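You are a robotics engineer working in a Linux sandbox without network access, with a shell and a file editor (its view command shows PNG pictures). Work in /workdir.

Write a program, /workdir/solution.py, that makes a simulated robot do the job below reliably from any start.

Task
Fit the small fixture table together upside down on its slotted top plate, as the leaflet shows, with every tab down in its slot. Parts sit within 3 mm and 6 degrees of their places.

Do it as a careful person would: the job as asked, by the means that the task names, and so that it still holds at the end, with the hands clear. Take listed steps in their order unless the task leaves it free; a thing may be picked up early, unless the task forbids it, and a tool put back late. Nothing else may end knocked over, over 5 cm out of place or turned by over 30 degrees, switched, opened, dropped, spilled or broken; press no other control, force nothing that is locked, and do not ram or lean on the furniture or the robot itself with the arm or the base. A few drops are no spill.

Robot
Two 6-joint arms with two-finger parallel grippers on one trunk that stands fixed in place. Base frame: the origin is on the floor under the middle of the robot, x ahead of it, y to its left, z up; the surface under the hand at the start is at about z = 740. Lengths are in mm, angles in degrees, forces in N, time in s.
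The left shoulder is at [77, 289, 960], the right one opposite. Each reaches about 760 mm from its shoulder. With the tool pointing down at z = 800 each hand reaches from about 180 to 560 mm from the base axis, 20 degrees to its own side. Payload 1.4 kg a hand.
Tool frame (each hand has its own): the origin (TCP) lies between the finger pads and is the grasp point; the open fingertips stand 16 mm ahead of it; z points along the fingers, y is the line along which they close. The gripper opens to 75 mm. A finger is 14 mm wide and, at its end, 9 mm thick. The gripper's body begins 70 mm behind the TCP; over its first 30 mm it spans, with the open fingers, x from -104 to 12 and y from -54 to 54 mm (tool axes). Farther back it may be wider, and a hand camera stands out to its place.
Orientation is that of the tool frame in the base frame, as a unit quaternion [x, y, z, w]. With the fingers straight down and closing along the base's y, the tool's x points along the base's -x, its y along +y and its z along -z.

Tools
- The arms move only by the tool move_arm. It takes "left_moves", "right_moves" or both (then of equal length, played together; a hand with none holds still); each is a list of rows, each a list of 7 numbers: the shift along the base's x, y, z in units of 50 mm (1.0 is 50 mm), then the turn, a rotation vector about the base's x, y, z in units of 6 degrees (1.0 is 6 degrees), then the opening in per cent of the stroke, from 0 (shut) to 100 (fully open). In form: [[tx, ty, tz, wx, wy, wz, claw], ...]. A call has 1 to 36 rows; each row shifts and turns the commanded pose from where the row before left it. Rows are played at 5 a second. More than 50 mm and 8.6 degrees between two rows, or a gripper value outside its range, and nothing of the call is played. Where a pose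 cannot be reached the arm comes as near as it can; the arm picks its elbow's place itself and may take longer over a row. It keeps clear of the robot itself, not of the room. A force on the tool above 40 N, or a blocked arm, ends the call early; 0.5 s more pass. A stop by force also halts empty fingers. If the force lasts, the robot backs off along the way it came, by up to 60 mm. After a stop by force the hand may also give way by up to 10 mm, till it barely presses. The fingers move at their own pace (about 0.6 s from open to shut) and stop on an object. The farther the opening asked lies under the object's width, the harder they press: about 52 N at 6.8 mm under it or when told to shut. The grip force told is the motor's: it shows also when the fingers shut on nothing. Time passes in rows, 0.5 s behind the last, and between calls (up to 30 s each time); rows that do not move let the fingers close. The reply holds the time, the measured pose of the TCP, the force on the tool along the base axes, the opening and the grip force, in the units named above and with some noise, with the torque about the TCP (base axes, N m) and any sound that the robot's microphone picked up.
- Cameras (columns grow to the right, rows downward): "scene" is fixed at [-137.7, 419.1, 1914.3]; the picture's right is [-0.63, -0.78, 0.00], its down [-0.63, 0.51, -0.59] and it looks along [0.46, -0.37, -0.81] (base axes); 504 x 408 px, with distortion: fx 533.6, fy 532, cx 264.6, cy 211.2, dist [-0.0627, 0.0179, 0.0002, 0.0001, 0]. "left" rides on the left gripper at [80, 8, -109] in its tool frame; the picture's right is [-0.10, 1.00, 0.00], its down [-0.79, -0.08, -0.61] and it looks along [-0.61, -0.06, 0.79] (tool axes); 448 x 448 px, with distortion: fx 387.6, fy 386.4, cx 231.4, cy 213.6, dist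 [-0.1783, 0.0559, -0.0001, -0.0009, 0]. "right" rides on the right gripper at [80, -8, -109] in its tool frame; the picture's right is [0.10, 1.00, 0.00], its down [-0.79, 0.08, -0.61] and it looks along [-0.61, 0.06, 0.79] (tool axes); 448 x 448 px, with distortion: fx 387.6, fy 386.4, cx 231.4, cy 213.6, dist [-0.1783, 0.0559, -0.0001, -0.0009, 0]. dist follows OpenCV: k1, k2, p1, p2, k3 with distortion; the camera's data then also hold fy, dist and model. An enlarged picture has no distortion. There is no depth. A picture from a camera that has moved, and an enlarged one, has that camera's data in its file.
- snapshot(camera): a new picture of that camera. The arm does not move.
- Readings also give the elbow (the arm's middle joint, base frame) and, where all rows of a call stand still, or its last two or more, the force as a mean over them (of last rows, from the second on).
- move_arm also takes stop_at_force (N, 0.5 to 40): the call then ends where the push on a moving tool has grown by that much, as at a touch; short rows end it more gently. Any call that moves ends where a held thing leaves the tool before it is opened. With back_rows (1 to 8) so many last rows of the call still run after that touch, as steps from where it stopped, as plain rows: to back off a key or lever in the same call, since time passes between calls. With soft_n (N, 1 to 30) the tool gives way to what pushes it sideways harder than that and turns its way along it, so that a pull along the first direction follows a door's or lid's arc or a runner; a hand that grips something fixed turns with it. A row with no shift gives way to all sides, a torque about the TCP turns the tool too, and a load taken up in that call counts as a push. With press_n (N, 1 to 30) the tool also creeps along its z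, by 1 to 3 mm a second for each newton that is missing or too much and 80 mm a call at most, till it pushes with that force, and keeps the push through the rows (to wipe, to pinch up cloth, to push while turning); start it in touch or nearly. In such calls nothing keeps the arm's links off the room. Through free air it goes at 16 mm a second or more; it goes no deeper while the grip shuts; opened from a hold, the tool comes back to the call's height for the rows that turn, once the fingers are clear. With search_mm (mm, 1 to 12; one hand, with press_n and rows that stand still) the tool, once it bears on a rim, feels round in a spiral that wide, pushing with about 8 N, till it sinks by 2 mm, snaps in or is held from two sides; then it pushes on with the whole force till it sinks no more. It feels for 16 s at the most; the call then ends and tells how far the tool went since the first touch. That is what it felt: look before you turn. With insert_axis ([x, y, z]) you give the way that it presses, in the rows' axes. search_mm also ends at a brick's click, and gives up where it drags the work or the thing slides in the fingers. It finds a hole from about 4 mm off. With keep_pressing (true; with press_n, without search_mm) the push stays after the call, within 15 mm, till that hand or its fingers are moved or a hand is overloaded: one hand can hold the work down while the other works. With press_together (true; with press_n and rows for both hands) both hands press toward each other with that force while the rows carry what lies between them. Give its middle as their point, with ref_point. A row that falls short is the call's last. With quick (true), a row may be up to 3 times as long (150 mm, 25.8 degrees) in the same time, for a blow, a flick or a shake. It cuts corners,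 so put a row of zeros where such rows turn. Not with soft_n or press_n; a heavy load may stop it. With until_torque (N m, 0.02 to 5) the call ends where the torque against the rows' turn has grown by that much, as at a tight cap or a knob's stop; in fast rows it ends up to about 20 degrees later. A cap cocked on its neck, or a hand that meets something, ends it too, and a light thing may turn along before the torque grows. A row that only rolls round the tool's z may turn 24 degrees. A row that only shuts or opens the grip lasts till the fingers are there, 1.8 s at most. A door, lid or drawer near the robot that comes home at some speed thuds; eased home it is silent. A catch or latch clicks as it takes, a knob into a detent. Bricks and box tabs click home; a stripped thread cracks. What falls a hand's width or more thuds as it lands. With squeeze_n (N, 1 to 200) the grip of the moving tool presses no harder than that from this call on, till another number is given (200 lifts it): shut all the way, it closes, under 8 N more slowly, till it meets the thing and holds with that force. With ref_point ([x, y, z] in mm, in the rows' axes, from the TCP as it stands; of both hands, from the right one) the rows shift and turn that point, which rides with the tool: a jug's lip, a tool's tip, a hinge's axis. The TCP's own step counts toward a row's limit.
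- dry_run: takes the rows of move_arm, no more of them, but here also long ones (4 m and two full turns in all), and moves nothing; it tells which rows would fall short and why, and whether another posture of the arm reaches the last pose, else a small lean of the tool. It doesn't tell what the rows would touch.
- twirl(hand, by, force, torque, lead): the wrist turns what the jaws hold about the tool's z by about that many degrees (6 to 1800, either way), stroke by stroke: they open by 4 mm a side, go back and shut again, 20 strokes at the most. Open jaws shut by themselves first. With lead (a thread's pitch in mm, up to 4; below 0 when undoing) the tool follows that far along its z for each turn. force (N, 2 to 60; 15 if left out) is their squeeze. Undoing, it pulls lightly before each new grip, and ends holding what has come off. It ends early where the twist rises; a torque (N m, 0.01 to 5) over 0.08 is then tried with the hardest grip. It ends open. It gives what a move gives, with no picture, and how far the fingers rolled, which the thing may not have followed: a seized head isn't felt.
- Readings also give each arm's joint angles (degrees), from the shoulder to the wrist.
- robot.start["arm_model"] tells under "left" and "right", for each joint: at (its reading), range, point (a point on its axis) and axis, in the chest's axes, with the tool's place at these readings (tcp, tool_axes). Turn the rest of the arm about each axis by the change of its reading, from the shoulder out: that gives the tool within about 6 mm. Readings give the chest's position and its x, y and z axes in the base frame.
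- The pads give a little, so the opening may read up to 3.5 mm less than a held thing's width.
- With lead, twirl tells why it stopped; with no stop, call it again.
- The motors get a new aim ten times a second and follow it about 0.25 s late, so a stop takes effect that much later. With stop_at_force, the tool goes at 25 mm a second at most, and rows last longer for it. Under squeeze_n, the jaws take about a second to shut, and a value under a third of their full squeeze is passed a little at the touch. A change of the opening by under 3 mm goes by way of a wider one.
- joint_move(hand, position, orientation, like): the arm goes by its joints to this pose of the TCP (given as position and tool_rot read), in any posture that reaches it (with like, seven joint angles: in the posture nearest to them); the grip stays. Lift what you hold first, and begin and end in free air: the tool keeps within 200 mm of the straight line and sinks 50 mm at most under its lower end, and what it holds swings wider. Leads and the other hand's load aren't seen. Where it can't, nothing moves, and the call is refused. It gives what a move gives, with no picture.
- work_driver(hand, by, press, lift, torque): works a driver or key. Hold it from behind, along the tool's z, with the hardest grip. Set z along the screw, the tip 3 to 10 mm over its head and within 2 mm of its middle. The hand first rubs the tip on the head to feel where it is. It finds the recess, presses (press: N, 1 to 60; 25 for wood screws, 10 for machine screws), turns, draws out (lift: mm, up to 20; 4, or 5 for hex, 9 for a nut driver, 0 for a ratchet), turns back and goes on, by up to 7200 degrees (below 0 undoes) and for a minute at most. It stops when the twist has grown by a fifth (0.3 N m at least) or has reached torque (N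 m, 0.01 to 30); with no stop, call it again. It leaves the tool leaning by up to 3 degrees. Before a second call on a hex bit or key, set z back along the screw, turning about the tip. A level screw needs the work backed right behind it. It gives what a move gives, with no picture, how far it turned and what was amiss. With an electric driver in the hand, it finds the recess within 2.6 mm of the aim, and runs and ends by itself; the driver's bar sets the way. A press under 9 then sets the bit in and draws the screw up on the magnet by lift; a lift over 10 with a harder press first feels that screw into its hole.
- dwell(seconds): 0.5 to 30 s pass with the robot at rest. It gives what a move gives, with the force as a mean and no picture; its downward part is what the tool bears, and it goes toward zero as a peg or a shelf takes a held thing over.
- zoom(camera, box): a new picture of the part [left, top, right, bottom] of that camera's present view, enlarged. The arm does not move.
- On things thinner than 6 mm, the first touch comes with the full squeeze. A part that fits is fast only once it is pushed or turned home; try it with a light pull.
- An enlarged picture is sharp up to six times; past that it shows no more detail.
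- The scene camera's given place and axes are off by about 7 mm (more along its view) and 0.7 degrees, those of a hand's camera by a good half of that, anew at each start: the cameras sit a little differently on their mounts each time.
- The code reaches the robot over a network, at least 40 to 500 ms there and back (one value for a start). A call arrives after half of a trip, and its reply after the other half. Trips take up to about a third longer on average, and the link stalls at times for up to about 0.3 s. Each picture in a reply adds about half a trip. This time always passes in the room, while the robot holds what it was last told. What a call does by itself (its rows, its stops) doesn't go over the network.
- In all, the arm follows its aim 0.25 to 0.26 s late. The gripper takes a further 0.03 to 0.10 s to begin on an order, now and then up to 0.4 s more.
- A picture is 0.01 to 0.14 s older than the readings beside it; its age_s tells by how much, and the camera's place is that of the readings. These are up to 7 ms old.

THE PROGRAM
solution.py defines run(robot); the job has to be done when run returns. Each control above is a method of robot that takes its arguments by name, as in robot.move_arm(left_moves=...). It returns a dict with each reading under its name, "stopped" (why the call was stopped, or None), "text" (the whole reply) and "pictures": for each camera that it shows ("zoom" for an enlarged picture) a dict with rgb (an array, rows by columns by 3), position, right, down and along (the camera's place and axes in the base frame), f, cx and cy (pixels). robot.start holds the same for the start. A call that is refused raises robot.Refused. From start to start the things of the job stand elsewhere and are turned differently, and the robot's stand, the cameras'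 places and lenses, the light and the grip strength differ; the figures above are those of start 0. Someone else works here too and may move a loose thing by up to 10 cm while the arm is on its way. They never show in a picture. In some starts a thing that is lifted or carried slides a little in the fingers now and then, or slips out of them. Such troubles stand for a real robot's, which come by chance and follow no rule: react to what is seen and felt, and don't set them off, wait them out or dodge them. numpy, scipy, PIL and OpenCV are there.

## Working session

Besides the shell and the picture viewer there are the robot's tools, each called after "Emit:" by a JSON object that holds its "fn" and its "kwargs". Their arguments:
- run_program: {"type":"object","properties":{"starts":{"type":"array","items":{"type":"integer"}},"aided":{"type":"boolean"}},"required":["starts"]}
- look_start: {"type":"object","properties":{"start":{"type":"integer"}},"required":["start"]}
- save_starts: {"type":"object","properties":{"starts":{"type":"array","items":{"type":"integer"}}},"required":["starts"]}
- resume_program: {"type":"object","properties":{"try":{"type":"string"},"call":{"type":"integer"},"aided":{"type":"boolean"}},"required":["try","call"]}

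Start 0 reads:
t: 0.0
left_position: [307.6, 117.7, 957.4]
left_tool_rot: [0.003, 1.0, 0.002, -0.007]
left_force: [-0.8, -0.3, 0.3]
left_ft_torque: [-0.01, 0.02, 0.03]
left_gripper_width: 74.9
left_gripper_force: 0.2
left_joint angles: [31.9, 16.6, 0.0, 90.8, 73.4, 89.7, 31.6]
left_elbow: [143.3, 250.2, 1213.3]
right_position: [319.0, -538.4, 953.7]
right_tool_rot: [0.002, 1.0, -0.006, 0.003]
right_force: [0.6, 0.0, 0.6]
right_ft_torque: [0.01, 0.02, 0.01]
right_gripper_width: 75.1
right_gripper_force: 0.0
right_joint angles: [-38.0, 24.8, 0.0, 80.2, 74.3, 90.4, -37.9]
right_elbow: [163.0, -381.6, 1200.8]
chest position: [-0.0, 0.0, 960.0]
chest axes: [[1.0, 0.0, 0.0], [0.0, 1.0, 0.0], [0.0, 0.0, 1.0]]
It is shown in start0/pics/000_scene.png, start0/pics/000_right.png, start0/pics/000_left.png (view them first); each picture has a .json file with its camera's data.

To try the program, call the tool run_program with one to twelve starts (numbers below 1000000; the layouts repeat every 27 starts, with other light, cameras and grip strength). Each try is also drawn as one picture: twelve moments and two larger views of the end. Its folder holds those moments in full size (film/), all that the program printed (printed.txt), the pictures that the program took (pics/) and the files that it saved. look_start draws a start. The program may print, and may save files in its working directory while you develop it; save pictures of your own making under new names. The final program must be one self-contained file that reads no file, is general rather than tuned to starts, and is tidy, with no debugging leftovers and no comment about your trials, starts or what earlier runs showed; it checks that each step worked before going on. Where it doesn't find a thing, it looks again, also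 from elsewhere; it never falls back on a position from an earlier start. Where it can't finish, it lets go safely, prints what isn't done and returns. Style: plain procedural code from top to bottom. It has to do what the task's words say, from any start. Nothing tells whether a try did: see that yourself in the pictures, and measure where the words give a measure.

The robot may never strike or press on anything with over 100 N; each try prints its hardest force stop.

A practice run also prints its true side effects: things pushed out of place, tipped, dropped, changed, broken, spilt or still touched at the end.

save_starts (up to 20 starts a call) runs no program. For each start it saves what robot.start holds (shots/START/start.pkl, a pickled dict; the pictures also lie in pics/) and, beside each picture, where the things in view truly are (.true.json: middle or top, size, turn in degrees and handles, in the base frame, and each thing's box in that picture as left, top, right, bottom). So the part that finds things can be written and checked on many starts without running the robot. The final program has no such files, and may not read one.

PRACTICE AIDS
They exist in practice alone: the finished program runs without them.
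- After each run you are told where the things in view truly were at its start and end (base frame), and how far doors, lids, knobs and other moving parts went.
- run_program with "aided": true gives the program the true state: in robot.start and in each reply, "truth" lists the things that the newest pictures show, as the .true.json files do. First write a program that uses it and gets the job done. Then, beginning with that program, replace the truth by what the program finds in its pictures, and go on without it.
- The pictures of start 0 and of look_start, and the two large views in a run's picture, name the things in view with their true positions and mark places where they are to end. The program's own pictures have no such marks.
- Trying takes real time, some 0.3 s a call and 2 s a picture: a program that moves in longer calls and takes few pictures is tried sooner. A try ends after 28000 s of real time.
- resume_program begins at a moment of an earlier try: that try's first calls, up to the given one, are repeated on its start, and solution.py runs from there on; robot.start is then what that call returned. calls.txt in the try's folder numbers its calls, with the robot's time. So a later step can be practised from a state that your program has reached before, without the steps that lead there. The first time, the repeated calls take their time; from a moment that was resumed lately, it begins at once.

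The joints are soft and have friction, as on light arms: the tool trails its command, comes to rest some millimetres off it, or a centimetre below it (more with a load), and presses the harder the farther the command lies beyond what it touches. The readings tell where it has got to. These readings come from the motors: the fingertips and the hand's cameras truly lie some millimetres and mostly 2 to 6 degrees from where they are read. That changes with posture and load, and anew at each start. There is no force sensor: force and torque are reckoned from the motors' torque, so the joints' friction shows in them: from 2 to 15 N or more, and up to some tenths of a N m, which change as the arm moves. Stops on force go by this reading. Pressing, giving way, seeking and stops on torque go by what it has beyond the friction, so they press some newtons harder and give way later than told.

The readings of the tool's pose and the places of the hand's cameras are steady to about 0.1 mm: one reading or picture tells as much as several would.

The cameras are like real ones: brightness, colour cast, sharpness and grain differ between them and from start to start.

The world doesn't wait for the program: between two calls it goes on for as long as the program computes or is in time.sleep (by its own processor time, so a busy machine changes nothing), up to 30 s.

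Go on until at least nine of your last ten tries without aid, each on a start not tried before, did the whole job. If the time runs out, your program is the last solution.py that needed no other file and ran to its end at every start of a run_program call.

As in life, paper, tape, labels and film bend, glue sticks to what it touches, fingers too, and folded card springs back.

```bash
cd /workdir; ls -laR . | head -50; nproc; free -g; python3 -V; pip list 2>/dev/null | head -50
```

```text
.:
total 16
drwxr-xr-x  4 agent agent 4096 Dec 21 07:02 .
drwxr-xr-x 22 root  root  4096 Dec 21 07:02 ..
drwxr-xr-x  2 agent agent 4096 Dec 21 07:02 pics
drwxr-xr-x  3 agent agent 4096 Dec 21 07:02 start0

./pics:
total 8
drwxr-xr-x 2 agent agent 4096 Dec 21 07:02 .
drwxr-xr-x 4 agent agent 4096 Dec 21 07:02 ..

./start0:
total 12
drwxr-xr-x 3 agent agent 4096 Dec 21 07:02 .
drwxr-xr-x 4 agent agent 4096 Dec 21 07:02 ..
drwxr-xr-x 2 agent agent 4096 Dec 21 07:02 pics

./start0/pics:
total 776
drwxr-xr-x 2 agent agent   4096 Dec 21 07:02 .
drwxr-xr-x 3 agent agent   4096 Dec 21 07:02 ..
-rw-r--r-- 1 agent agent    275 Jan  1  1970 000_left.json
-rw-r--r-- 1 agent agent 237030 Jan  1  1970 000_left.png
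-rw-r--r-- 1 agent agent    277 Jan  1  1970 000_right.json
-rw-r--r-- 1 agent agent 226601 Jan  1  1970 000_right.png
-rw-r--r-- 1 agent agent    275 Jan  1  1970 000_scene.json
-rw-r--r-- 1 agent agent 303519 Jan  1  1970 000_scene.png
2
               total        used        free      shared  buff/cache   available
Mem:               3           0           3           0           0           3
Swap:              0           0           0
Python 3.13.15
```

View /workdir/start0/pics/000_scene.png

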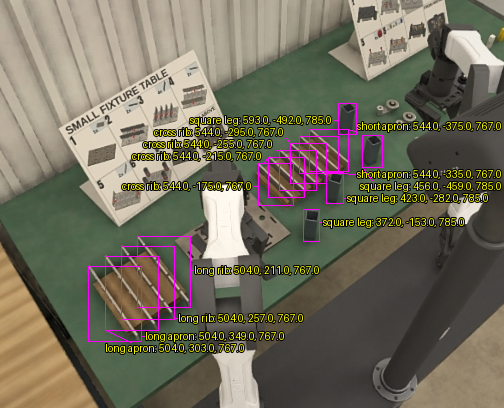

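View /workdir/start0/pics/000_right.png

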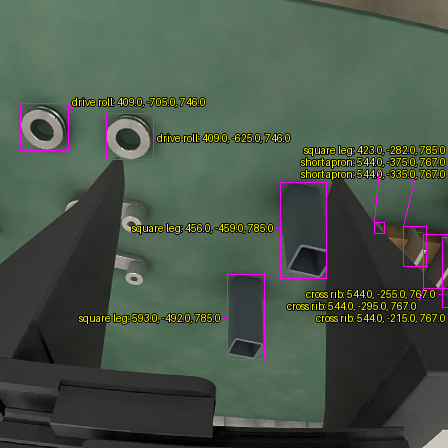

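View /workdir/start0/pics/000_left.png

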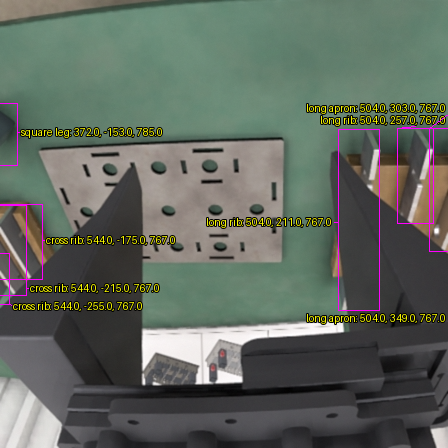

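Emit:
{"fn": "save_starts", "kwargs": {"starts": [0,1,2,3,4,5,6,7,8,9,10,11,12,13,14,15,16,17,18,19]}}

```text
shots/0: start.pkl, pics/000_scene.true.json, pics/000_right.true.json, pics/000_left.true.json
shots/1: start.pkl, pics/000_scene.true.json, pics/000_right.true.json, pics/000_left.true.json
shots/2: start.pkl, pics/000_scene.true.json, pics/000_right.true.json, pics/000_left.true.json
shots/3: start.pkl, pics/000_scene.true.json, pics/000_right.true.json, pics/000_left.true.json
shots/4: start.pkl, pics/000_scene.true.json, pics/000_right.true.json, pics/000_left.true.json
shots/5: start.pkl, pics/000_scene.true.json, pics/000_right.true.json, pics/000_left.true.json
shots/6: start.pkl, pics/000_scene.true.json, pics/000_right.true.json, pics/000_left.true.json
shots/7: start.pkl, pics/000_scene.true.json, pics/000_right.true.json, pics/000_left.true.json
shots/8: start.pkl, pics/000_scene.true.json, pics/000_right.true.json, pics/000_left.true.json
shots/9: start.pkl, pics/000_scene.true.json, pics/000_right.true.json, pics/000_left.true.json
shots/10: start.pkl, pics/000_scene.true.json, pics/000_right.true.json, pics/000_left.true.json
shots/11: start.pkl, pics/000_scene.true.json, pics/000_right.true.json, pics/000_left.true.json
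shots/12: start.pkl, pics/000_scene.true.json, pics/000_right.true.json, pics/000_left.true.json
shots/13: start.pkl, pics/000_scene.true.json, pics/000_right.true.json, pics/000_left.true.json
shots/14: start.pkl, pics/000_scene.true.json, pics/000_right.true.json, pics/000_left.true.json
shots/15: start.pkl, pics/000_scene.true.json, pics/000_right.true.json, pics/000_left.true.json
shots/16: start.pkl, pics/000_scene.true.json, pics/000_right.true.json, pics/000_left.true.json
shots/17: start.pkl, pics/000_scene.true.json, pics/000_right.true.json, pics/000_left.true.json
shots/18: start.pkl, pics/000_scene.true.json, pics/000_right.true.json, pics/000_left.true.json
shots/19: start.pkl, pics/000_scene.true.json, pics/000_right.true.json, pics/000_left.true.json
```

```bash
cd /workdir; cat start0/pics/*.json; python3 -c "
import numpy, scipy, cv2, PIL; print(numpy.__version__, scipy.__version__, cv2.__version__, PIL.__version__)"; python3 -c "import matplotlib" ; python3 -c "help('modules')" 2>/dev/null | head -100
```

```text
{"position": [228.8, 125.2, 1068.0], "right": [0.1032, 0.9947, 0.0009], "down": [0.7947, -0.083, 0.6014], "along": [0.5982, -0.0613, -0.7989], "f": 387.6, "cx": 231.4, "cy": 213.6, "fy": 386.4, "dist": [-0.1783, 0.0559, -0.0001, -0.0009, 0], "model": "radial", "age_s": 0.04}{"position": [238.1, -544.8, 1063.1], "right": [-0.0944, 0.9955, -0.0132], "down": [0.7838, 0.0825, 0.6156], "along": [0.6138, 0.0477, -0.788], "f": 387.6, "cx": 231.4, "cy": 213.6, "fy": 386.4, "dist": [-0.1783, 0.0559, -0.0001, -0.0009, 0], "model": "radial", "age_s": 0.056}{"position": [-137.7, 419.1, 1914.3], "right": [-0.6293, -0.7772, 0.0], "down": [-0.6297, 0.5099, -0.586], "along": [0.4555, -0.3688, -0.8103], "f": 533.6, "cx": 264.6, "cy": 211.2, "fy": 532.0, "dist":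 [-0.0627, 0.0179, 0.0002, 0.0001, 0], "model": "radial", "age_s": 0.038}2.3.5 1.16.1 4.12.0 12.3.0

Please wait a moment while I gather a list of all available modules...

OpenGL              _stat               fcntl               readline
PIL                 _statistics         filecmp             reprlib
__future__          _string             fileinput           resource
__hello__           _strptime           fnmatch             rlcompleter
__phello__          _struct             fractions           robot_link
_abc                _suggestions        fsspec              runpy
_aix_support        _symtable           ftplib              sched
_android_support    _sysconfig          functools           scipy
_apple_support      _sysconfigdata__linux_x86_64-linux-gnu gc                  secrets
_ast                _testbuffer         genericpath         select
_asyncio            _testcapi           getopt              selectors
_bisect             _testclinic         getpass             shelve
_blake2             _testclinic_limited gettext             shlex
_bz2                _testexternalinspection glfw                shutil
_codecs             _testimportmultiple glob                signal
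_codecs_cn          _testinternalcapi   graphlib            site
_codecs_hk          _testlimitedcapi    grp                 smtplib
_codecs_iso2022     _testmultiphase     gzip                socket
_codecs_jp          _testsinglephase    hashlib             socketserver
_codecs_kr          _thread             heapq               sqlite3
_codecs_tw          _threading_local    hmac                sre_compile
_collections        _tokenize           html                sre_constants
_collections_abc    _tracemalloc        http                sre_parse
_colorize           _typing             idlelib             ssl
_compat_pickle      _uuid               imaplib             stat
_compression        _warnings           importlib           statistics
_contextvars        _weakref            importlib_resources string
_csv                _weakrefset         inspect             stringprep
_ctypes             _xxtestfuzz         io                  struct
_ctypes_test        _zoneinfo           ipaddress           subprocess
_curses             abc                 itertools           symtable
_curses_panel       absl                json                sys
_datetime           antigravity         keyword             sysconfig
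_dbm                argparse            linecache           syslog
_decimal            array               locale              tabnanny
_elementtree        ast                 logging             tarfile
_functools          asyncio             lzma                tempfile
_gdbm               atexit              mailbox             termios
_hashlib            base64              marshal             test
_heapq              bdb                 math                textwrap
_imp                binascii            mimetypes           this
_interpchannels     bisect              mmap                threading
_interpqueues       builtins            modulefinder        time
_interpreters       bz2                 mujoco              timeit
_io                 cProfile            multiprocessing     tkinter
_ios_support        calendar            netrc               token
_json               cmath               ntpath              tokenize
_locale             cmd                 nturl2path          tomllib
_lsprof             code                numbers             trace
_lzma               codecs              numpy               traceback
_markupbase         codeop              opcode              tracemalloc
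_md5                collections         operator            tty
_multibytecodec     colorsys            optparse            turtle
_multiprocessing    compileall          os                  turtledemo
_opcode             concurrent          pathlib             types
_opcode_metadata    configparser        pdb                 typing
_operator           contextlib          pickle              typing_extensions
_osx_support        contextvars         pickletools         unicodedata
_pickle             copy                pkgutil             unittest
_posixshmem         copyreg             platform            urllib
_posixsubprocess    csv                 plistlib            uuid
_py_abc             ctypes              poplib              venv
_pydatetime         curses              posix               warnings
_pydecimal          cv2                 posixpath           wave
_pyio               dataclasses         pprint              weakref
_pylong             datetime            profile             webbrowser
_pyrepl             dbm                 pstats              wsgiref
_queue              decimal             pty                 xml
_random             difflib             pwd                 xmlrpc
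_sha1               dis                 py_compile          xxlimited
_sha2               doctest             pyclbr              xxlimited_35
_sha3               email               pydoc               xxsubtype
_signal             encodings           pydoc_data          zipapp
_sitebuiltins       ensurepip           pyexpat             zipfile
_socket             enum                queue               zipimport
_sqlite3            errno               quopri              zipp
_sre                etils               random              zlib
_ssl                faulthandler        re                  zoneinfo

Enter any module name to get more help.  Or, type "modules spam" to search
for modules whose name or summary contain the string "spam".
Traceback (most recent call last):
  File "<string>", line 1, in <module>
    import matplotlib
ModuleNotFoundError: No module named 'matplotlib'
```

```bash
cd /workdir; ls shots/0 shots/0/pics; python3 -c "
import json
for c in ['scene','left','right']:
    d=json.load(open(f'shots/0/pics/000_{c}.true.json'))
    print(c, type(d))
    for x in (d if isinstance(d,list) else d.items()): print(x)
"
python3 -c "
import pickle
s=pickle.load(open('shots/0/start.pkl','rb'))
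for k,v in s.items():
    if k=='pictures':
        for c,p in v.items(): print(c,{a:(b.shape if hasattr(b,'shape') else b) for a,b in p.items()})
    else: print(k,repr(v))
"
```

```text
shots/0:
pics
start.pkl

shots/0/pics:
000_left.json
000_left.png
000_left.true.json
000_right.json
000_right.png
000_right.true.json
000_scene.json
000_scene.png
000_scene.true.json
scene <class 'dict'>
('time_s', 0.0)
('things', [{'name': 'long rib', 'centre': [504.0, 257.0, 767.0], 'size': [227.0, 5.0, 41.0], 'yaw': 0.0, 'tilt': 0, 'foot_top_z': [746.0, 787.0], 'box': [121, 246, 174, 319]}, {'name': 'long rib', 'centre': [504.0, 211.0, 767.0], 'size': [227.0, 5.0, 41.0], 'yaw': 0.0, 'tilt': 0, 'foot_top_z': [746.0, 787.0], 'box': [137, 236, 190, 307]}, {'name': 'cross rib', 'centre': [544.0, -175.0, 767.0], 'size': [147.0, 5.0, 41.0], 'yaw': 0.0, 'tilt': 0, 'foot_top_z': [746.0, 787.0], 'box': [258, 163, 293, 205]}, {'name': 'cross rib', 'centre': [544.0, -215.0, 767.0], 'size': [147.0, 5.0, 41.0], 'yaw': 0.0, 'tilt': 0, 'foot_top_z': [746.0, 787.0], 'box': [268, 157, 304, 197]}, {'name': 'cross rib', 'centre': [544.0, -255.0, 767.0], 'size': [147.0, 5.0, 41.0], 'yaw': 0.0, 'tilt': 0, 'foot_top_z': [746.0, 787.0], 'box': [279, 150, 316, 190]}, {'name': 'cross rib', 'centre': [544.0, -295.0, 767.0], 'size': [147.0, 5.0, 41.0], 'yaw': 0.0, 'tilt': 0, 'foot_top_z': [746.0, 787.0], 'box': [290, 143, 326, 183]}, {'name': 'long apron', 'centre': [504.0, 349.0, 767.0], 'size': [227.0, 5.0, 41.0], 'yaw': 0.0, 'tilt': 0, 'foot_top_z': [746.0, 787.0], 'box': [88, 266, 141, 341]}, {'name': 'long apron', 'centre': [504.0, 303.0, 767.0], 'size': [227.0, 5.0, 41.0], 'yaw': 0.0, 'tilt': 0, 'foot_top_z': [746.0, 787.0], 'box': [105, 256, 158, 330]}, {'name': 'short apron', 'centre': [544.0, -335.0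, 767.0], 'size': [157.0, 5.0, 41.0], 'yaw': 0.0, 'tilt': 0, 'foot_top_z': [746.0, 787.0], 'box': [299, 136, 338, 173]}, {'name': 'short apron', 'centre': [544.0, -375.0, 767.0], 'size': [157.0, 5.0, 41.0], 'yaw': 0.0, 'tilt': 0, 'foot_top_z': [746.0, 787.0], 'box': [309, 129, 348, 171]}, {'name': 'square leg', 'centre': [456.0, -459.0, 785.0], 'size': [32.0, 32.0, 90.0], 'yaw': -9.0, 'tilt': 0, 'foot_top_z': [740.0, 830.0], 'box': [362, 135, 382, 167]}, {'name': 'square leg', 'centre': [593.0, -492.0, 785.0], 'size': [32.0, 32.0, 90.0], 'yaw': 80.0, 'tilt': 0, 'foot_top_z': [740.0, 830.0], 'box': [338, 103, 356, 134]}, {'name': 'square leg', 'centre': [372.0, -153.0, 785.0], 'size': [32.0, 32.0, 90.0], 'yaw': 42.0, 'tilt': 0, 'foot_top_z': [740.0, 830.0], 'box': [303, 209, 319, 241]}, {'name': 'square leg', 'centre': [423.0, -282.0, 785.0], 'size': [32.0, 32.0, 90.0], 'yaw': -150.0, 'tilt': 0, 'foot_top_z': [740.0, 830.0], 'box': [326, 172, 343, 203]}, {'name': 'drive roll', 'centre': [409.0, -625.0, 746.0], 'size': [40.0, 40.0, 12.0], 'yaw': -90.0, 'tilt': 0, 'foot_top_z': [740.0, 752.0]}, {'name': 'drive roll', 'centre': [409.0, -705.0, 746.0], 'size': [40.0, 40.0, 12.0], 'yaw': -90.0, 'tilt': 0, 'foot_top_z': [740.0, 752.0]}])
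left <class 'dict'>
('time_s', 0.0)
('things', [{'name': 'long rib', 'centre': [504.0, 257.0, 767.0], 'size': [227.0, 5.0, 41.0], 'yaw': 0.0, 'tilt': 0, 'foot_top_z': [746.0, 787.0], 'box': [397, 128, 433, 223]}, {'name': 'long rib', 'centre': [504.0, 211.0, 767.0], 'size': [227.0, 5.0, 41.0], 'yaw': 0.0, 'tilt': 0, 'foot_top_z': [746.0, 787.0], 'box': [338, 129, 379, 310]}, {'name': 'cross rib', 'centre': [544.0, -175.0, 767.0], 'size': [147.0, 5.0, 41.0], 'yaw': 0.0, 'tilt': 0, 'foot_top_z': [746.0, 787.0], 'box': [-4, 204, 42, 279]}, {'name': 'cross rib', 'centre': [544.0, -215.0, 767.0], 'size': [147.0, 5.0, 41.0], 'yaw': 0.0, 'tilt': 0, 'foot_top_z': [746.0, 787.0], 'box': [-18, 205, 26, 295]}, {'name': 'cross rib', 'centre': [544.0, -255.0, 767.0], 'size': [147.0, 5.0, 41.0], 'yaw': 0.0, 'tilt': 0, 'foot_top_z': [746.0, 787.0], 'box': [-18, 253, 9, 304]}, {'name': 'cross rib', 'centre': [544.0, -295.0, 767.0], 'size': [147.0, 5.0, 41.0], 'yaw': 0.0, 'tilt': 0, 'foot_top_z': [746.0, 787.0]}, {'name': 'long apron', 'centre': [504.0, 349.0, 767.0], 'size': [227.0, 5.0, 41.0], 'yaw': 0.0, 'tilt': 0, 'foot_top_z': [746.0, 787.0], 'box': [458, 214, 480, 276]}, {'name': 'long apron', 'centre': [504.0, 303.0, 767.0], 'size': [227.0, 5.0, 41.0], 'yaw': 0.0, 'tilt': 0, 'foot_top_z': [746.0, 787.0], 'box': [429, 128, 479, 251]}, {'name': 'short apron', 'centre': [544.0, -335.0, 767.0], 'size': [157.0, 5.0, 41.0], 'yaw': 0.0, 'tilt': 0, 'foot_top_z': [746.0, 787.0]}, {'name': 'short apron', 'centre': [544.0, -375.0, 767.0], 'size': [157.0, 5.0, 41.0], 'yaw': 0.0, 'tilt': 0, 'foot_top_z': [746.0, 787.0]}, {'name': 'square leg', 'centre': [456.0, -459.0, 785.0], 'size': [32.0, 32.0, 90.0], 'yaw': -9.0, 'tilt': 0, 'foot_top_z': [740.0, 830.0]}, {'name': 'square leg', 'centre': [593.0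, -492.0, 785.0], 'size': [32.0, 32.0, 90.0], 'yaw': 80.0, 'tilt': 0, 'foot_top_z': [740.0, 830.0]}, {'name': 'square leg', 'centre': [372.0, -153.0, 785.0], 'size': [32.0, 32.0, 90.0], 'yaw': 42.0, 'tilt': 0, 'foot_top_z': [740.0, 830.0], 'box': [-17, 103, 17, 165]}, {'name': 'square leg', 'centre': [423.0, -282.0, 785.0], 'size': [32.0, 32.0, 90.0], 'yaw': -150.0, 'tilt': 0, 'foot_top_z': [740.0, 830.0]}, {'name': 'drive roll', 'centre': [409.0, -625.0, 746.0], 'size': [40.0, 40.0, 12.0], 'yaw': -90.0, 'tilt': 0, 'foot_top_z': [740.0, 752.0]}, {'name': 'drive roll', 'centre': [409.0, -705.0, 746.0], 'size': [40.0, 40.0, 12.0], 'yaw': -90.0, 'tilt': 0, 'foot_top_z': [740.0, 752.0]}])
right <class 'dict'>
('time_s', 0.0)
('things', [{'name': 'long rib', 'centre': [504.0, 257.0, 767.0], 'size': [227.0, 5.0, 41.0], 'yaw': 0.0, 'tilt': 0, 'foot_top_z': [746.0, 787.0]}, {'name': 'long rib', 'centre': [504.0, 211.0, 767.0], 'size': [227.0, 5.0, 41.0], 'yaw': 0.0, 'tilt': 0, 'foot_top_z': [746.0, 787.0]}, {'name': 'cross rib', 'centre': [544.0, -175.0, 767.0], 'size': [147.0, 5.0, 41.0], 'yaw': 0.0, 'tilt': 0, 'foot_top_z': [746.0, 787.0]}, {'name': 'cross rib', 'centre': [544.0, -215.0, 767.0], 'size': [147.0, 5.0, 41.0], 'yaw': 0.0, 'tilt': 0, 'foot_top_z': [746.0, 787.0], 'box': [459, 285, 478, 325]}, {'name': 'cross rib', 'centre': [544.0, -255.0, 767.0], 'size': [147.0, 5.0, 41.0], 'yaw': 0.0, 'tilt': 0, 'foot_top_z': [746.0, 787.0], 'box': [442, 237, 480, 307]}, {'name': 'cross rib', 'centre': [544.0, -295.0, 767.0], 'size': [147.0, 5.0, 41.0], 'yaw': 0.0, 'tilt': 0, 'foot_top_z': [746.0, 787.0], 'box': [423, 234, 459, 288]}, {'name': 'long apron', 'centre': [504.0, 349.0, 767.0], 'size': [227.0, 5.0, 41.0], 'yaw': 0.0, 'tilt': 0, 'foot_top_z': [746.0, 787.0]}, {'name':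 'long apron', 'centre': [504.0, 303.0, 767.0], 'size': [227.0, 5.0, 41.0], 'yaw': 0.0, 'tilt': 0, 'foot_top_z': [746.0, 787.0]}, {'name': 'short apron', 'centre': [544.0, -335.0, 767.0], 'size': [157.0, 5.0, 41.0], 'yaw': 0.0, 'tilt': 0, 'foot_top_z': [746.0, 787.0], 'box': [403, 226, 426, 266]}, {'name': 'short apron', 'centre': [544.0, -375.0, 767.0], 'size': [157.0, 5.0, 41.0], 'yaw': 0.0, 'tilt': 0, 'foot_top_z': [746.0, 787.0], 'box': [374, 222, 384, 233]}, {'name': 'square leg', 'centre': [456.0, -459.0, 785.0], 'size': [32.0, 32.0, 90.0], 'yaw': -9.0, 'tilt': 0, 'foot_top_z': [740.0, 830.0], 'box': [280, 182, 326, 278]}, {'name': 'square leg', 'centre': [593.0, -492.0, 785.0], 'size': [32.0, 32.0, 90.0], 'yaw': 80.0, 'tilt': 0, 'foot_top_z': [740.0, 830.0], 'box': [227, 274, 264, 359]}, {'name': 'square leg', 'centre': [372.0, -153.0, 785.0], 'size': [32.0, 32.0, 90.0], 'yaw': 42.0, 'tilt': 0, 'foot_top_z': [740.0, 830.0]}, {'name': 'square leg', 'centre': [423.0, -282.0, 785.0], 'size': [32.0, 32.0, 90.0], 'yaw': -150.0, 'tilt': 0, 'foot_top_z': [740.0, 830.0], 'box': [454, 179, 480, 244]}, {'name': 'drive roll', 'centre': [409.0, -625.0, 746.0], 'size': [40.0, 40.0, 12.0], 'yaw': -90.0, 'tilt': 0, 'foot_top_z': [740.0, 752.0], 'box': [106, 113, 153, 159]}, {'name': 'drive roll', 'centre': [409.0, -705.0, 746.0], 'size': [40.0, 40.0, 12.0], 'yaw': -90.0, 'tilt': 0, 'foot_top_z': [740.0, 752.0], 'box': [20, 103, 68, 150]}])
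stopped None
text 't: 0.0\nleft_position: [307.6, 117.7, 957.4]\nleft_tool_rot: [0.003, 1.0, 0.002, -0.007]\nleft_force: [-0.8, -0.3, 0.3]\nleft_ft_torque: [-0.01, 0.02, 0.03]\nleft_gripper_width: 74.9\nleft_gripper_force: 0.2\nleft_joint angles: [31.9, 16.6, 0.0, 90.8, 73.4, 89.7, 31.6]\nleft_elbow: [143.3, 250.2, 1213.3]\nright_position: [319.0, -538.4, 953.7]\nright_tool_rot: [0.002, 1.0, -0.006, 0.003]\nright_force: [0.6, 0.0, 0.6]\nright_ft_torque: [0.01, 0.02, 0.01]\nright_gripper_width: 75.1\nright_gripper_force: 0.0\nright_joint angles: [-38.0, 24.8, 0.0, 80.2, 74.3, 90.4, -37.9]\nright_elbow: [163.0, -381.6, 1200.8]\nchest position: [-0.0, 0.0, 960.0]\nchest axes: [[1.0, 0.0, 0.0], [0.0, 1.0, 0.0], [0.0, 0.0, 1.0]]'
t 0.0
left_position [307.6, 117.7, 957.4]
left_tool_rot [0.003, 1.0, 0.002, -0.007]
left_force [-0.8, -0.3, 0.3]
left_ft_torque [-0.01, 0.02, 0.03]
left_gripper_width 74.9
left_gripper_force 0.2
left_joint angles [31.9, 16.6, 0.0, 90.8, 73.4, 89.7, 31.6]
left_elbow [143.3, 250.2, 1213.3]
right_position [319.0, -538.4, 953.7]
right_tool_rot [0.002, 1.0, -0.006, 0.003]
right_force [0.6, 0.0, 0.6]
right_ft_torque [0.01, 0.02, 0.01]
right_gripper_width 75.1
right_gripper_force 0.0
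right_joint angles [-38.0, 24.8, 0.0, 80.2, 74.3, 90.4, -37.9]
right_elbow [163.0, -381.6, 1200.8]
chest position [-0.0, 0.0, 960.0]
chest axes [[1.0, 0.0, 0.0], [0.0, 1.0, 0.0], [0.0, 0.0, 1.0]]
scene {'position': (3,), 'right': (3,), 'down': (3,), 'along': (3,), 'f': 533.6, 'cx': 264.6, 'cy': 211.2, 'fy': 532.0, 'dist': (5,), 'model': 'radial', 'age_s': 0.038, 'rgb': (408, 504, 3)}
right {'position': (3,), 'right': (3,), 'down': (3,), 'along': (3,), 'f': 387.6, 'cx': 231.4, 'cy': 213.6, 'fy': 386.4, 'dist': (5,), 'model': 'radial', 'age_s': 0.056, 'rgb': (448, 448, 3)}
left {'position': (3,), 'right': (3,), 'down': (3,), 'along': (3,), 'f': 387.6, 'cx': 231.4, 'cy': 213.6, 'fy': 386.4, 'dist': (5,), 'model': 'radial', 'age_s': 0.04, 'rgb': (448, 448, 3)}
arm_model {'left': {'at': [31.92, 16.6, 0.0, 90.79, 73.39, 89.72, 31.59], 'range': [[-148.0, 173.0], [-88.0, 118.0], [0.0, 0.0], [2.0, 175.0], [-88.0, 88.0], [2.0, 178.0], [-118.0, 118.0]], 'point': [[60.0, 300.0, -40.9], [77.0, 289.4, 0.0], [77.0, 289.4, 0.0], [141.0, 249.5, 253.0], [354.6, 116.4, 237.0], [387.3, 96.1, 162.5], [353.3, 117.1, 127.7]], 'axis': [[0.0, 0.0, -1.0], [0.5288, 0.8488, 0.0], [0.0, 0.0, 0.0], [0.5288, 0.8488, 0.0], [0.5288, 0.8488, 0.0], [0.8487, -0.5287, -0.0137], [0.0142, -0.0031, 0.9999]], 'slides': [False, False, False, False, False, False, False], 'tcp': [307.4, 117.7, -2.6], 'tool_axes': [[-0.9999, 0.0057, 0.0142], [0.0058, 1.0, 0.003], [-0.0142, 0.0031, -0.9999]]}, 'right': {'at': [-38.05, 24.8, 0.0, 80.23, 74.31, 90.38, -37.87], 'range': [[-148.0, 173.0], [-88.0, 118.0], [0.0, 0.0], [2.0, 175.0], [-88.0, 88.0], [2.0, 178.0], [-118.0, 118.0]], 'point': [[60.0, -300.0, -40.9], [75.8, -312.3, 0.0], [75.8, -312.3, 0.0], [163.0, -380.6, 239.6], [361.6, -536.0, 234.0], [393.3, -560.9, 160.5],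 [362.4, -536.9, 124.7]], 'axis': [[0.0, 0.0, 1.0], [0.6163, 0.7875, 0.0], [0.0, 0.0, 0.0], [0.6163, 0.7875, 0.0], [0.6163, 0.7875, 0.0], [-0.7875, 0.6163, -0.0113], [0.0048, -0.0121, -0.9999]], 'slides': [False, False, False, False, False, False, False], 'tcp': [319.0, -538.4, -6.5], 'tool_axes': [[-1.0, 0.0031, -0.0049], [0.0031, 0.9999, -0.0121], [0.0048, -0.0121, -0.9999]]}}
```

Emit:
{"fn": "save_starts", "kwargs": {"starts": [20,21,22,23,24,25,26]}}

```text
shots/20: start.pkl, pics/000_scene.true.json, pics/000_right.true.json, pics/000_left.true.json
shots/21: start.pkl, pics/000_scene.true.json, pics/000_right.true.json, pics/000_left.true.json
shots/22: start.pkl, pics/000_scene.true.json, pics/000_right.true.json, pics/000_left.true.json
shots/23: start.pkl, pics/000_scene.true.json, pics/000_right.true.json, pics/000_left.true.json
shots/24: start.pkl, pics/000_scene.true.json, pics/000_right.true.json, pics/000_left.true.json
shots/25: start.pkl, pics/000_scene.true.json, pics/000_right.true.json, pics/000_left.true.json
shots/26: start.pkl, pics/000_scene.true.json, pics/000_right.true.json, pics/000_left.true.json
```

```bash
cd /workdir; mkdir -p dev view; cat > dev/montage.py <<'E'
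import pickle,sys,cv2,numpy as np
ims=[]
for i in range(27):
    s=pickle.load(open(f'shots/{i}/start.pkl','rb'))
    im=s['pictures']['scene']['rgb'][:,:,::-1].copy()
    cv2.putText(im,str(i),(5,25),0,0.8,(0,255,255),2)
    ims.append(im)
for k in range(3):
    rows=[np.hstack(ims[k*9+r*3:k*9+r*3+3]) for r in range(3)]
    cv2.imwrite(f'view/scenes{k}.png',np.vstack(rows))
E
python3 dev/montage.py
python3 -c "
import json,pickle
for i in range(27):
    d=json.load(open(f'shots/{i}/pics/000_scene.true.json'))
    s=pickle.load(open(f'shots/{i}/start.pkl','rb'))
    print(i, s['left_position'], s['right_position'], s['chest position'], s['pictures']['scene']['position'])
    print('   ',' '.join(f\"{t['name'][0]}{t['name'].split()[-1][0]}({t['centre'][0]:.0f},{t['centre'][1]:.0f},{t['centre'][2]:.0f};{t['yaw']:.0f})\" for t in d['things']))
"
```

```text
0 [307.6, 117.7, 957.4] [319.0, -538.4, 953.7] [-0.0, 0.0, 960.0] [-137.7  419.1 1914.3]
    lr(504,257,767;0) lr(504,211,767;0) cr(544,-175,767;0) cr(544,-215,767;0) cr(544,-255,767;0) cr(544,-295,767;0) la(504,349,767;0) la(504,303,767;0) sa(544,-335,767;0) sa(544,-375,767;0) sl(456,-459,785;-9) sl(593,-492,785;80) sl(372,-153,785;42) sl(423,-282,785;-150) dr(409,-625,746;-90) dr(409,-705,746;-90)
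1 [210.1, 510.6, 997.2] [296.4, -406.7, 952.0] [-0.0, -0.0, 959.9] [-228.5 1174.8 2039.6]
    lr(454,407,767;0) lr(454,361,767;0) cr(494,-25,767;0) cr(494,-65,767;0) cr(494,-105,767;0) cr(494,-145,767;0) la(454,499,767;0) la(454,453,767;0) sa(494,-185,767;0) sa(494,-225,767;0) sl(313,68,785;-120) sl(371,-157,785;38) sl(333,-47,785;112) sl(283,-262,785;-108) dr(359,-475,746;-90) dr(359,-555,746;-90)
2 [297.0, 152.8, 1010.9] [334.2, -517.7, 952.8] [0.1, 0.0, 960.0] [-362.1  739.1 2248.9]
    lr(404,307,767;0) lr(404,261,767;0) cr(444,-125,767;0) cr(444,-165,767;0) cr(444,-205,767;0) cr(444,-245,767;0) la(404,399,767;0) la(404,353,767;0) sa(444,-285,767;0) sa(444,-325,767;0) sl(350,-408,785;-42) sl(296,-135,785;-79) sl(243,-203,785;-157) sl(320,-349,785;165) dr(309,-575,746;-90) pa(396,-600,754;-86)
3 [327.2, 220.7, 976.6] [292.5, -418.3, 951.7] [-0.1, 0.1, 960.0] [ -41.5 1044.2 1545.8]
    lr(454,357,767;0) lr(454,311,767;0) cr(494,-75,767;0) cr(494,-115,767;0) cr(494,-155,767;0) cr(494,-195,767;0) la(454,449,767;0) la(454,403,767;0) sa(494,-235,767;0) sa(494,-275,767;0) sl(369,-117,785;4) sl(307,100,785;-69) sl(289,41,785;-138) sl(368,-62,785;28) dr(359,-525,746;-90) sp(439,110,743;-90)
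4 [355.6, 170.5, 953.0] [344.9, -504.1, 952.2] [-0.3, 0.0, 960.1] [ 186.   478.8 1705.4]
    lr(454,307,767;0) lr(454,261,767;0) cr(494,-125,767;0) cr(494,-165,767;0) cr(494,-205,767;0) cr(494,-245,767;0) la(454,399,767;0) la(454,353,767;0) sa(494,-285,767;0) sa(494,-325,767;0) sl(336,-451,785;77) sl(522,-424,785;-1) sl(292,-125,785;-166) dr(359,-575,746;-90) pa(446,-600,754;-86) sp(439,60,743;-90)
5 [289.8, 162.4, 1001.5] [336.1, -514.2, 953.9] [-0.0, -0.1, 960.0] [ 300.3  815.8 1485.6]
    lr(404,357,767;0) lr(404,311,767;0) cr(444,-75,767;0) cr(444,-115,767;0) cr(444,-155,767;0) cr(444,-195,767;0) la(404,449,767;0) la(404,403,767;0) sa(444,-235,767;0) sa(444,-275,767;0) sl(245,-306,785;52) sl(552,99,785;-91) sl(360,-425,785;119) sl(239,-73,785;59) dr(309,-525,746;-90) pa(396,-550,754;-86)
6 [333.2, 255.9, 952.5] [364.0, -470.1, 952.3] [0.1, 0.2, 959.9] [  89.4  497.1 1653.9]
    lr(454,357,767;0) lr(454,311,767;0) cr(494,-75,767;0) cr(494,-115,767;0) cr(494,-155,767;0) cr(494,-195,767;0) la(454,449,767;0) la(454,403,767;0) sa(494,-235,767;0) sa(494,-275,767;0) sl(390,-341,785;38) sl(305,-330,785;-169) dr(359,-525,746;-90) pa(446,-550,754;-86) dr(359,-605,746;-90) pa(520,-550,754;-97)
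7 [322.8, 84.5, 953.5] [246.9, -480.4, 996.3] [0.1, -0.1, 960.1] [ 300.3 -800.  1457.2]
    lr(504,257,767;0) lr(504,211,767;0) cr(544,-175,767;0) cr(544,-215,767;0) cr(544,-255,767;0) cr(544,-295,767;0) la(504,349,767;0) la(504,303,767;0) sa(544,-335,767;0) sa(544,-375,767;0) sl(612,-55,785;-148) sl(400,-402,785;91) sl(412,-296,785;-82) sl(383,-237,785;76) sp(489,10,743;-90) dr(409,-625,746;-90)
8 [315.1, 237.8, 953.2] [292.7, -407.9, 952.5] [-0.1, 0.1, 959.9] [-489.3 1784.2 1993.1]
    lr(454,407,767;0) lr(454,361,767;0) cr(494,-25,767;0) cr(494,-65,767;0) cr(494,-105,767;0) cr(494,-145,767;0) la(454,499,767;0) la(454,453,767;0) sa(494,-185,767;0) sa(494,-225,767;0) sl(364,-245,785;-39) sl(455,-329,785;15) sl(361,-96,785;85) sl(288,52,785;33) dr(359,-475,746;-90) sp(439,160,743;-90)
9 [304.3, 137.2, 1018.3] [341.8, -502.3, 953.2] [-0.2, -0.1, 960.0] [-628.4  950.7 1754.6]
    lr(504,307,767;0) lr(504,261,767;0) cr(544,-125,767;0) cr(544,-165,767;0) cr(544,-205,767;0) cr(544,-245,767;0) la(504,399,767;0) la(504,353,767;0) sa(544,-285,767;0) sa(544,-325,767;0) sl(423,-155,785;143) sl(335,-299,785;-117) sl(369,-42,785;95) sl(413,-364,785;-135) dr(409,-575,746;-90) dr(409,-655,746;-90)
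10 [250.5, 99.9, 1015.2] [361.7, -158.2, 952.9] [-0.1, 0.1, 960.0] [-1091.5 -1901.2  2335.2]
    lr(404,307,767;0) lr(404,261,767;0) cr(444,-125,767;0) cr(444,-165,767;0) cr(444,-205,767;0) cr(444,-245,767;0) la(404,399,767;0) la(404,353,767;0) sa(444,-285,767;0) sa(444,-325,767;0) sl(310,-172,785;-164) sl(387,-424,785;-91) sl(241,-240,785;-92) sl(287,-331,785;158) sp(389,60,743;-90) ll(674,-51,873;-89)
11 [311.6, 121.6, 953.8] [270.6, -452.9, 981.1] [0.1, -0.1, 960.0] [ 213.9 -560.9 1625. ]
    lr(454,307,767;0) lr(454,261,767;0) cr(494,-125,767;0) cr(494,-165,767;0) cr(494,-205,767;0) cr(494,-245,767;0) la(454,399,767;0) la(454,353,767;0) sa(494,-285,767;0) sa(494,-325,767;0) sl(567,-17,785;-73) sl(291,80,785;-113) sl(388,-119,785;-5) sl(272,-51,785;-133) sp(439,60,743;-90) dr(359,-575,746;-90)
12 [361.3, 163.6, 952.8] [349.8, -499.7, 952.1] [-0.0, 0.1, 960.1] [-759.3 2078.7 2327.5]
    lr(454,307,767;0) lr(454,261,767;0) cr(494,-125,767;0) cr(494,-165,767;0) cr(494,-205,767;0) cr(494,-245,767;0) la(454,399,767;0) la(454,353,767;0) sa(494,-285,767;0) sa(494,-325,767;0) sl(600,16,785;60) sl(351,-346,785;0) dr(359,-575,746;-90) pa(446,-600,754;-86) sp(439,60,743;-90) dr(359,-655,746;-90)
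13 [313.3, 234.3, 990.5] [299.1, -403.1, 950.5] [0.1, -0.1, 959.9] [ -25.1 -303.1 1696.8]
    lr(454,407,767;0) lr(454,361,767;0) cr(494,-25,767;0) cr(494,-65,767;0) cr(494,-105,767;0) cr(494,-145,767;0) la(454,499,767;0) la(454,453,767;0) sa(494,-185,767;0) sa(494,-225,767;0) sl(347,-67,785;-82) sl(370,-186,785;-151) sl(366,-5,785;-179) sl(277,107,785;83) dr(359,-475,746;-90) dr(359,-555,746;-90)
14 [295.5, 404.6, 952.0] [259.5, -588.4, 954.3] [0.0, -0.2, 960.1] [ 189.8  -91.5 1870.8]
    lr(454,207,767;0) lr(454,161,767;0) cr(494,-225,767;0) cr(494,-265,767;0) cr(494,-305,767;0) cr(494,-345,767;0) la(454,299,767;0) la(454,253,767;0) sa(494,-385,767;0) sa(494,-425,767;0) sl(285,-95,785;-140) sl(284,-219,785;175) sl(335,-505,785;-178) sl(672,-443,785;50) dr(359,-675,746;-90) dr(359,-755,746;-90)
15 [360.9, 163.1, 952.8] [278.4, -440.4, 950.8] [-0.0, 0.3, 960.0] [  18.6 -418.1 1670.8]
    lr(454,357,767;0) lr(454,311,767;0) cr(494,-75,767;0) cr(494,-115,767;0) cr(494,-155,767;0) cr(494,-195,767;0) la(454,449,767;0) la(454,403,767;0) sa(494,-235,767;0) sa(494,-275,767;0) sl(286,0,785;-50) sl(269,-80,785;76) sl(372,-206,785;-108) sl(284,-242,785;-157) sp(439,110,743;-90) dr(359,-525,746;-90)
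16 [304.0, 140.2, 1010.8] [320.3, -536.8, 953.8] [-0.1, 0.2, 959.9] [-661.5  793.8 1859.9]
    lr(454,257,767;0) lr(454,211,767;0) cr(494,-175,767;0) cr(494,-215,767;0) cr(494,-255,767;0) cr(494,-295,767;0) la(454,349,767;0) la(454,303,767;0) sa(494,-335,767;0) sa(494,-375,767;0) sl(368,-382,785;-107) sl(314,-37,785;169) sl(293,-114,785;15) sl(290,-313,785;125) dr(359,-625,746;-90) pa(446,-650,754;-86)
17 [290.7, 164.1, 989.1] [266.9, -456.4, 1007.6] [0.0, -0.1, 960.0] [-244.7  879.5 2196.1]
    lr(454,307,767;0) lr(454,261,767;0) cr(494,-125,767;0) cr(494,-165,767;0) cr(494,-205,767;0) cr(494,-245,767;0) la(454,399,767;0) la(454,353,767;0) sa(494,-285,767;0) sa(494,-325,767;0) sl(367,-307,785;99) sl(431,-421,785;-41) sl(374,-185,785;97) sl(358,-391,785;97) dr(359,-575,746;-90) sp(439,60,743;-90)
18 [281.3, 436.0, 976.8] [241.1, -491.9, 1001.0] [-0.0, 0.0, 959.9] [ 234.1  529.6 1662.2]
    lr(504,257,767;0) lr(504,211,767;0) cr(544,-175,767;0) cr(544,-215,767;0) cr(544,-255,767;0) cr(544,-295,767;0) la(504,349,767;0) la(504,303,767;0) sa(544,-335,767;0) sa(544,-375,767;0) sl(361,29,785;-54) sl(371,-486,785;35) sl(388,-406,785;95) sl(533,-470,785;24) dr(409,-625,746;-90) dr(409,-705,746;-90)
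19 [306.7, 135.1, 953.1] [359.4, -163.8, 952.8] [0.0, -0.2, 960.1] [ 177.   242.7 1815.8]
    lr(404,307,767;0) lr(404,261,767;0) cr(444,-125,767;0) cr(444,-165,767;0) cr(444,-205,767;0) cr(444,-245,767;0) la(404,399,767;0) la(404,353,767;0) sa(444,-285,767;0) sa(444,-325,767;0) sl(217,-51,785;-18) sl(306,-264,785;-77) sl(419,-443,785;-55) sl(313,-379,785;-1) sp(389,60,743;-90) ll(707,3,873;-96)
20 [359.3, 168.7, 953.7] [278.2, -443.1, 1016.1] [0.1, -0.0, 960.0] [-300.6  850.3 2147.2]
    lr(454,307,767;0) lr(454,261,767;0) cr(494,-125,767;0) cr(494,-165,767;0) cr(494,-205,767;0) cr(494,-245,767;0) la(454,399,767;0) la(454,353,767;0) sa(494,-285,767;0) sa(494,-325,767;0) sl(348,-172,785;145) sl(341,-262,785;-42) sl(311,-26,785;113) sl(273,-322,785;-93) sp(439,60,743;-90) dr(359,-575,746;-90)
21 [303.7, 142.7, 1018.2] [312.8, -540.4, 953.4] [-0.0, -0.0, 960.0] [-134.6  790.8 2278.2]
    lr(454,257,767;0) lr(454,211,767;0) cr(494,-175,767;0) cr(494,-215,767;0) cr(494,-255,767;0) cr(494,-295,767;0) la(454,349,767;0) la(454,303,767;0) sa(494,-335,767;0) sa(494,-375,767;0) sl(572,-34,785;-35) sl(335,-260,785;-54) sl(314,-180,785;-27) sl(531,-428,785;-77) dr(359,-625,746;-90) pa(446,-650,754;-86)
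22 [340.5, 203.5, 952.8] [271.0, -451.3, 951.9] [0.1, -0.0, 960.0] [ 322.7  811.9 1994.3]
    lr(504,357,767;0) lr(504,311,767;0) cr(544,-75,767;0) cr(544,-115,767;0) cr(544,-155,767;0) cr(544,-195,767;0) la(504,449,767;0) la(504,403,767;0) sa(544,-235,767;0) sa(544,-275,767;0) sl(614,-13,785;-76) sl(354,-194,785;26) sl(439,-332,785;141) sl(321,17,785;-70) dr(409,-525,746;-90) sp(489,110,743;-90)
23 [265.0, 66.4, 995.5] [253.2, -478.0, 973.9] [-0.1, -0.1, 960.0] [-390.9  733.  2108. ]
    lr(504,257,767;0) lr(504,211,767;0) cr(544,-175,767;0) cr(544,-215,767;0) cr(544,-255,767;0) cr(544,-295,767;0) la(504,349,767;0) la(504,303,767;0) sa(544,-335,767;0) sa(544,-375,767;0) sl(343,-113,785;-91) sl(395,-298,785;53) sl(352,-200,785;-138) sl(327,-335,785;56) dr(409,-625,746;-90) sp(489,10,743;-90)
24 [268.1, 51.3, 953.6] [303.8, -554.4, 954.7] [-0.0, 0.1, 959.9] [ -468.2 -1141.8  1943.7]
    lr(454,257,767;0) lr(454,211,767;0) cr(494,-175,767;0) cr(494,-215,767;0) cr(494,-255,767;0) cr(494,-295,767;0) la(454,349,767;0) la(454,303,767;0) sa(494,-335,767;0) sa(494,-375,767;0) sl(318,-164,785;-112) sl(285,-432,785;28) sl(340,-317,785;-161) sl(390,-477,785;-42) dr(359,-625,746;-90) dr(359,-705,746;-90)
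25 [339.5, 201.7, 979.3] [272.5, -448.5, 994.0] [0.1, 0.0, 960.0] [ 135.  -485.2 1660.2]
    lr(404,307,767;0) lr(404,261,767;0) cr(444,-125,767;0) cr(444,-165,767;0) cr(444,-205,767;0) cr(444,-245,767;0) la(404,399,767;0) la(404,353,767;0) sa(444,-285,767;0) sa(444,-325,767;0) sl(256,-338,785;35) sl(224,45,785;-15) sl(323,-115,785;132) sl(231,-251,785;-97) dr(309,-575,746;-90) sp(389,60,743;-90)
26 [303.0, 138.7, 1005.9] [275.6, -447.6, 953.0] [0.0, -0.2, 960.0] [ 357.8 -664.3 1583.9]
    lr(504,357,767;0) lr(504,311,767;0) cr(544,-75,767;0) cr(544,-115,767;0) cr(544,-155,767;0) cr(544,-195,767;0) la(504,449,767;0) la(504,403,767;0) sa(544,-235,767;0) sa(544,-275,767;0) sl(342,-119,785;176) sl(340,31,785;24) sl(418,-264,785;4) sl(413,-176,785;-110) dr(409,-525,746;-90) dr(409,-605,746;-90)
```

Emit:
{"fn": "look_start", "kwargs": {"start": 1}}

```text
t: 0.0
left_position: [210.1, 510.6, 997.2]
left_tool_rot: [-0.002, 1.0, 0.003, -0.003]
left_force: [0.8, -0.4, 0.3]
left_ft_torque: [0.01, -0.01, 0.04]
left_gripper_width: 75.1
left_gripper_force: 0.0
left_joint angles: [-47.1, 3.1, 0.0, 97.5, 79.3, 90.5, -46.9]
left_elbow: [84.3, 323.0, 1224.4]
right_position: [296.4, -406.7, 952.0]
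right_tool_rot: [0.0, 1.0, -0.006, -0.008]
right_force: [-0.7, -0.7, -0.6]
right_ft_torque: [0.02, -0.02, -0.01]
right_gripper_width: 75.1
right_gripper_force: 0.0
right_joint angles: [-20.3, 7.0, 0.0, 103.7, 69.9, 90.9, -20.4]
right_elbow: [108.1, -316.5, 1221.0]
chest position: [-0.0, -0.0, 959.9]
chest axes: [[1.0, 0.0, 0.0], [0.0, 1.0, 0.0], [0.0, 0.0, 1.0]]
pictures: runs/003_start1/pics/000_scene.png, runs/003_start1/pics/000_right.png, runs/003_start1/pics/000_left.png
```

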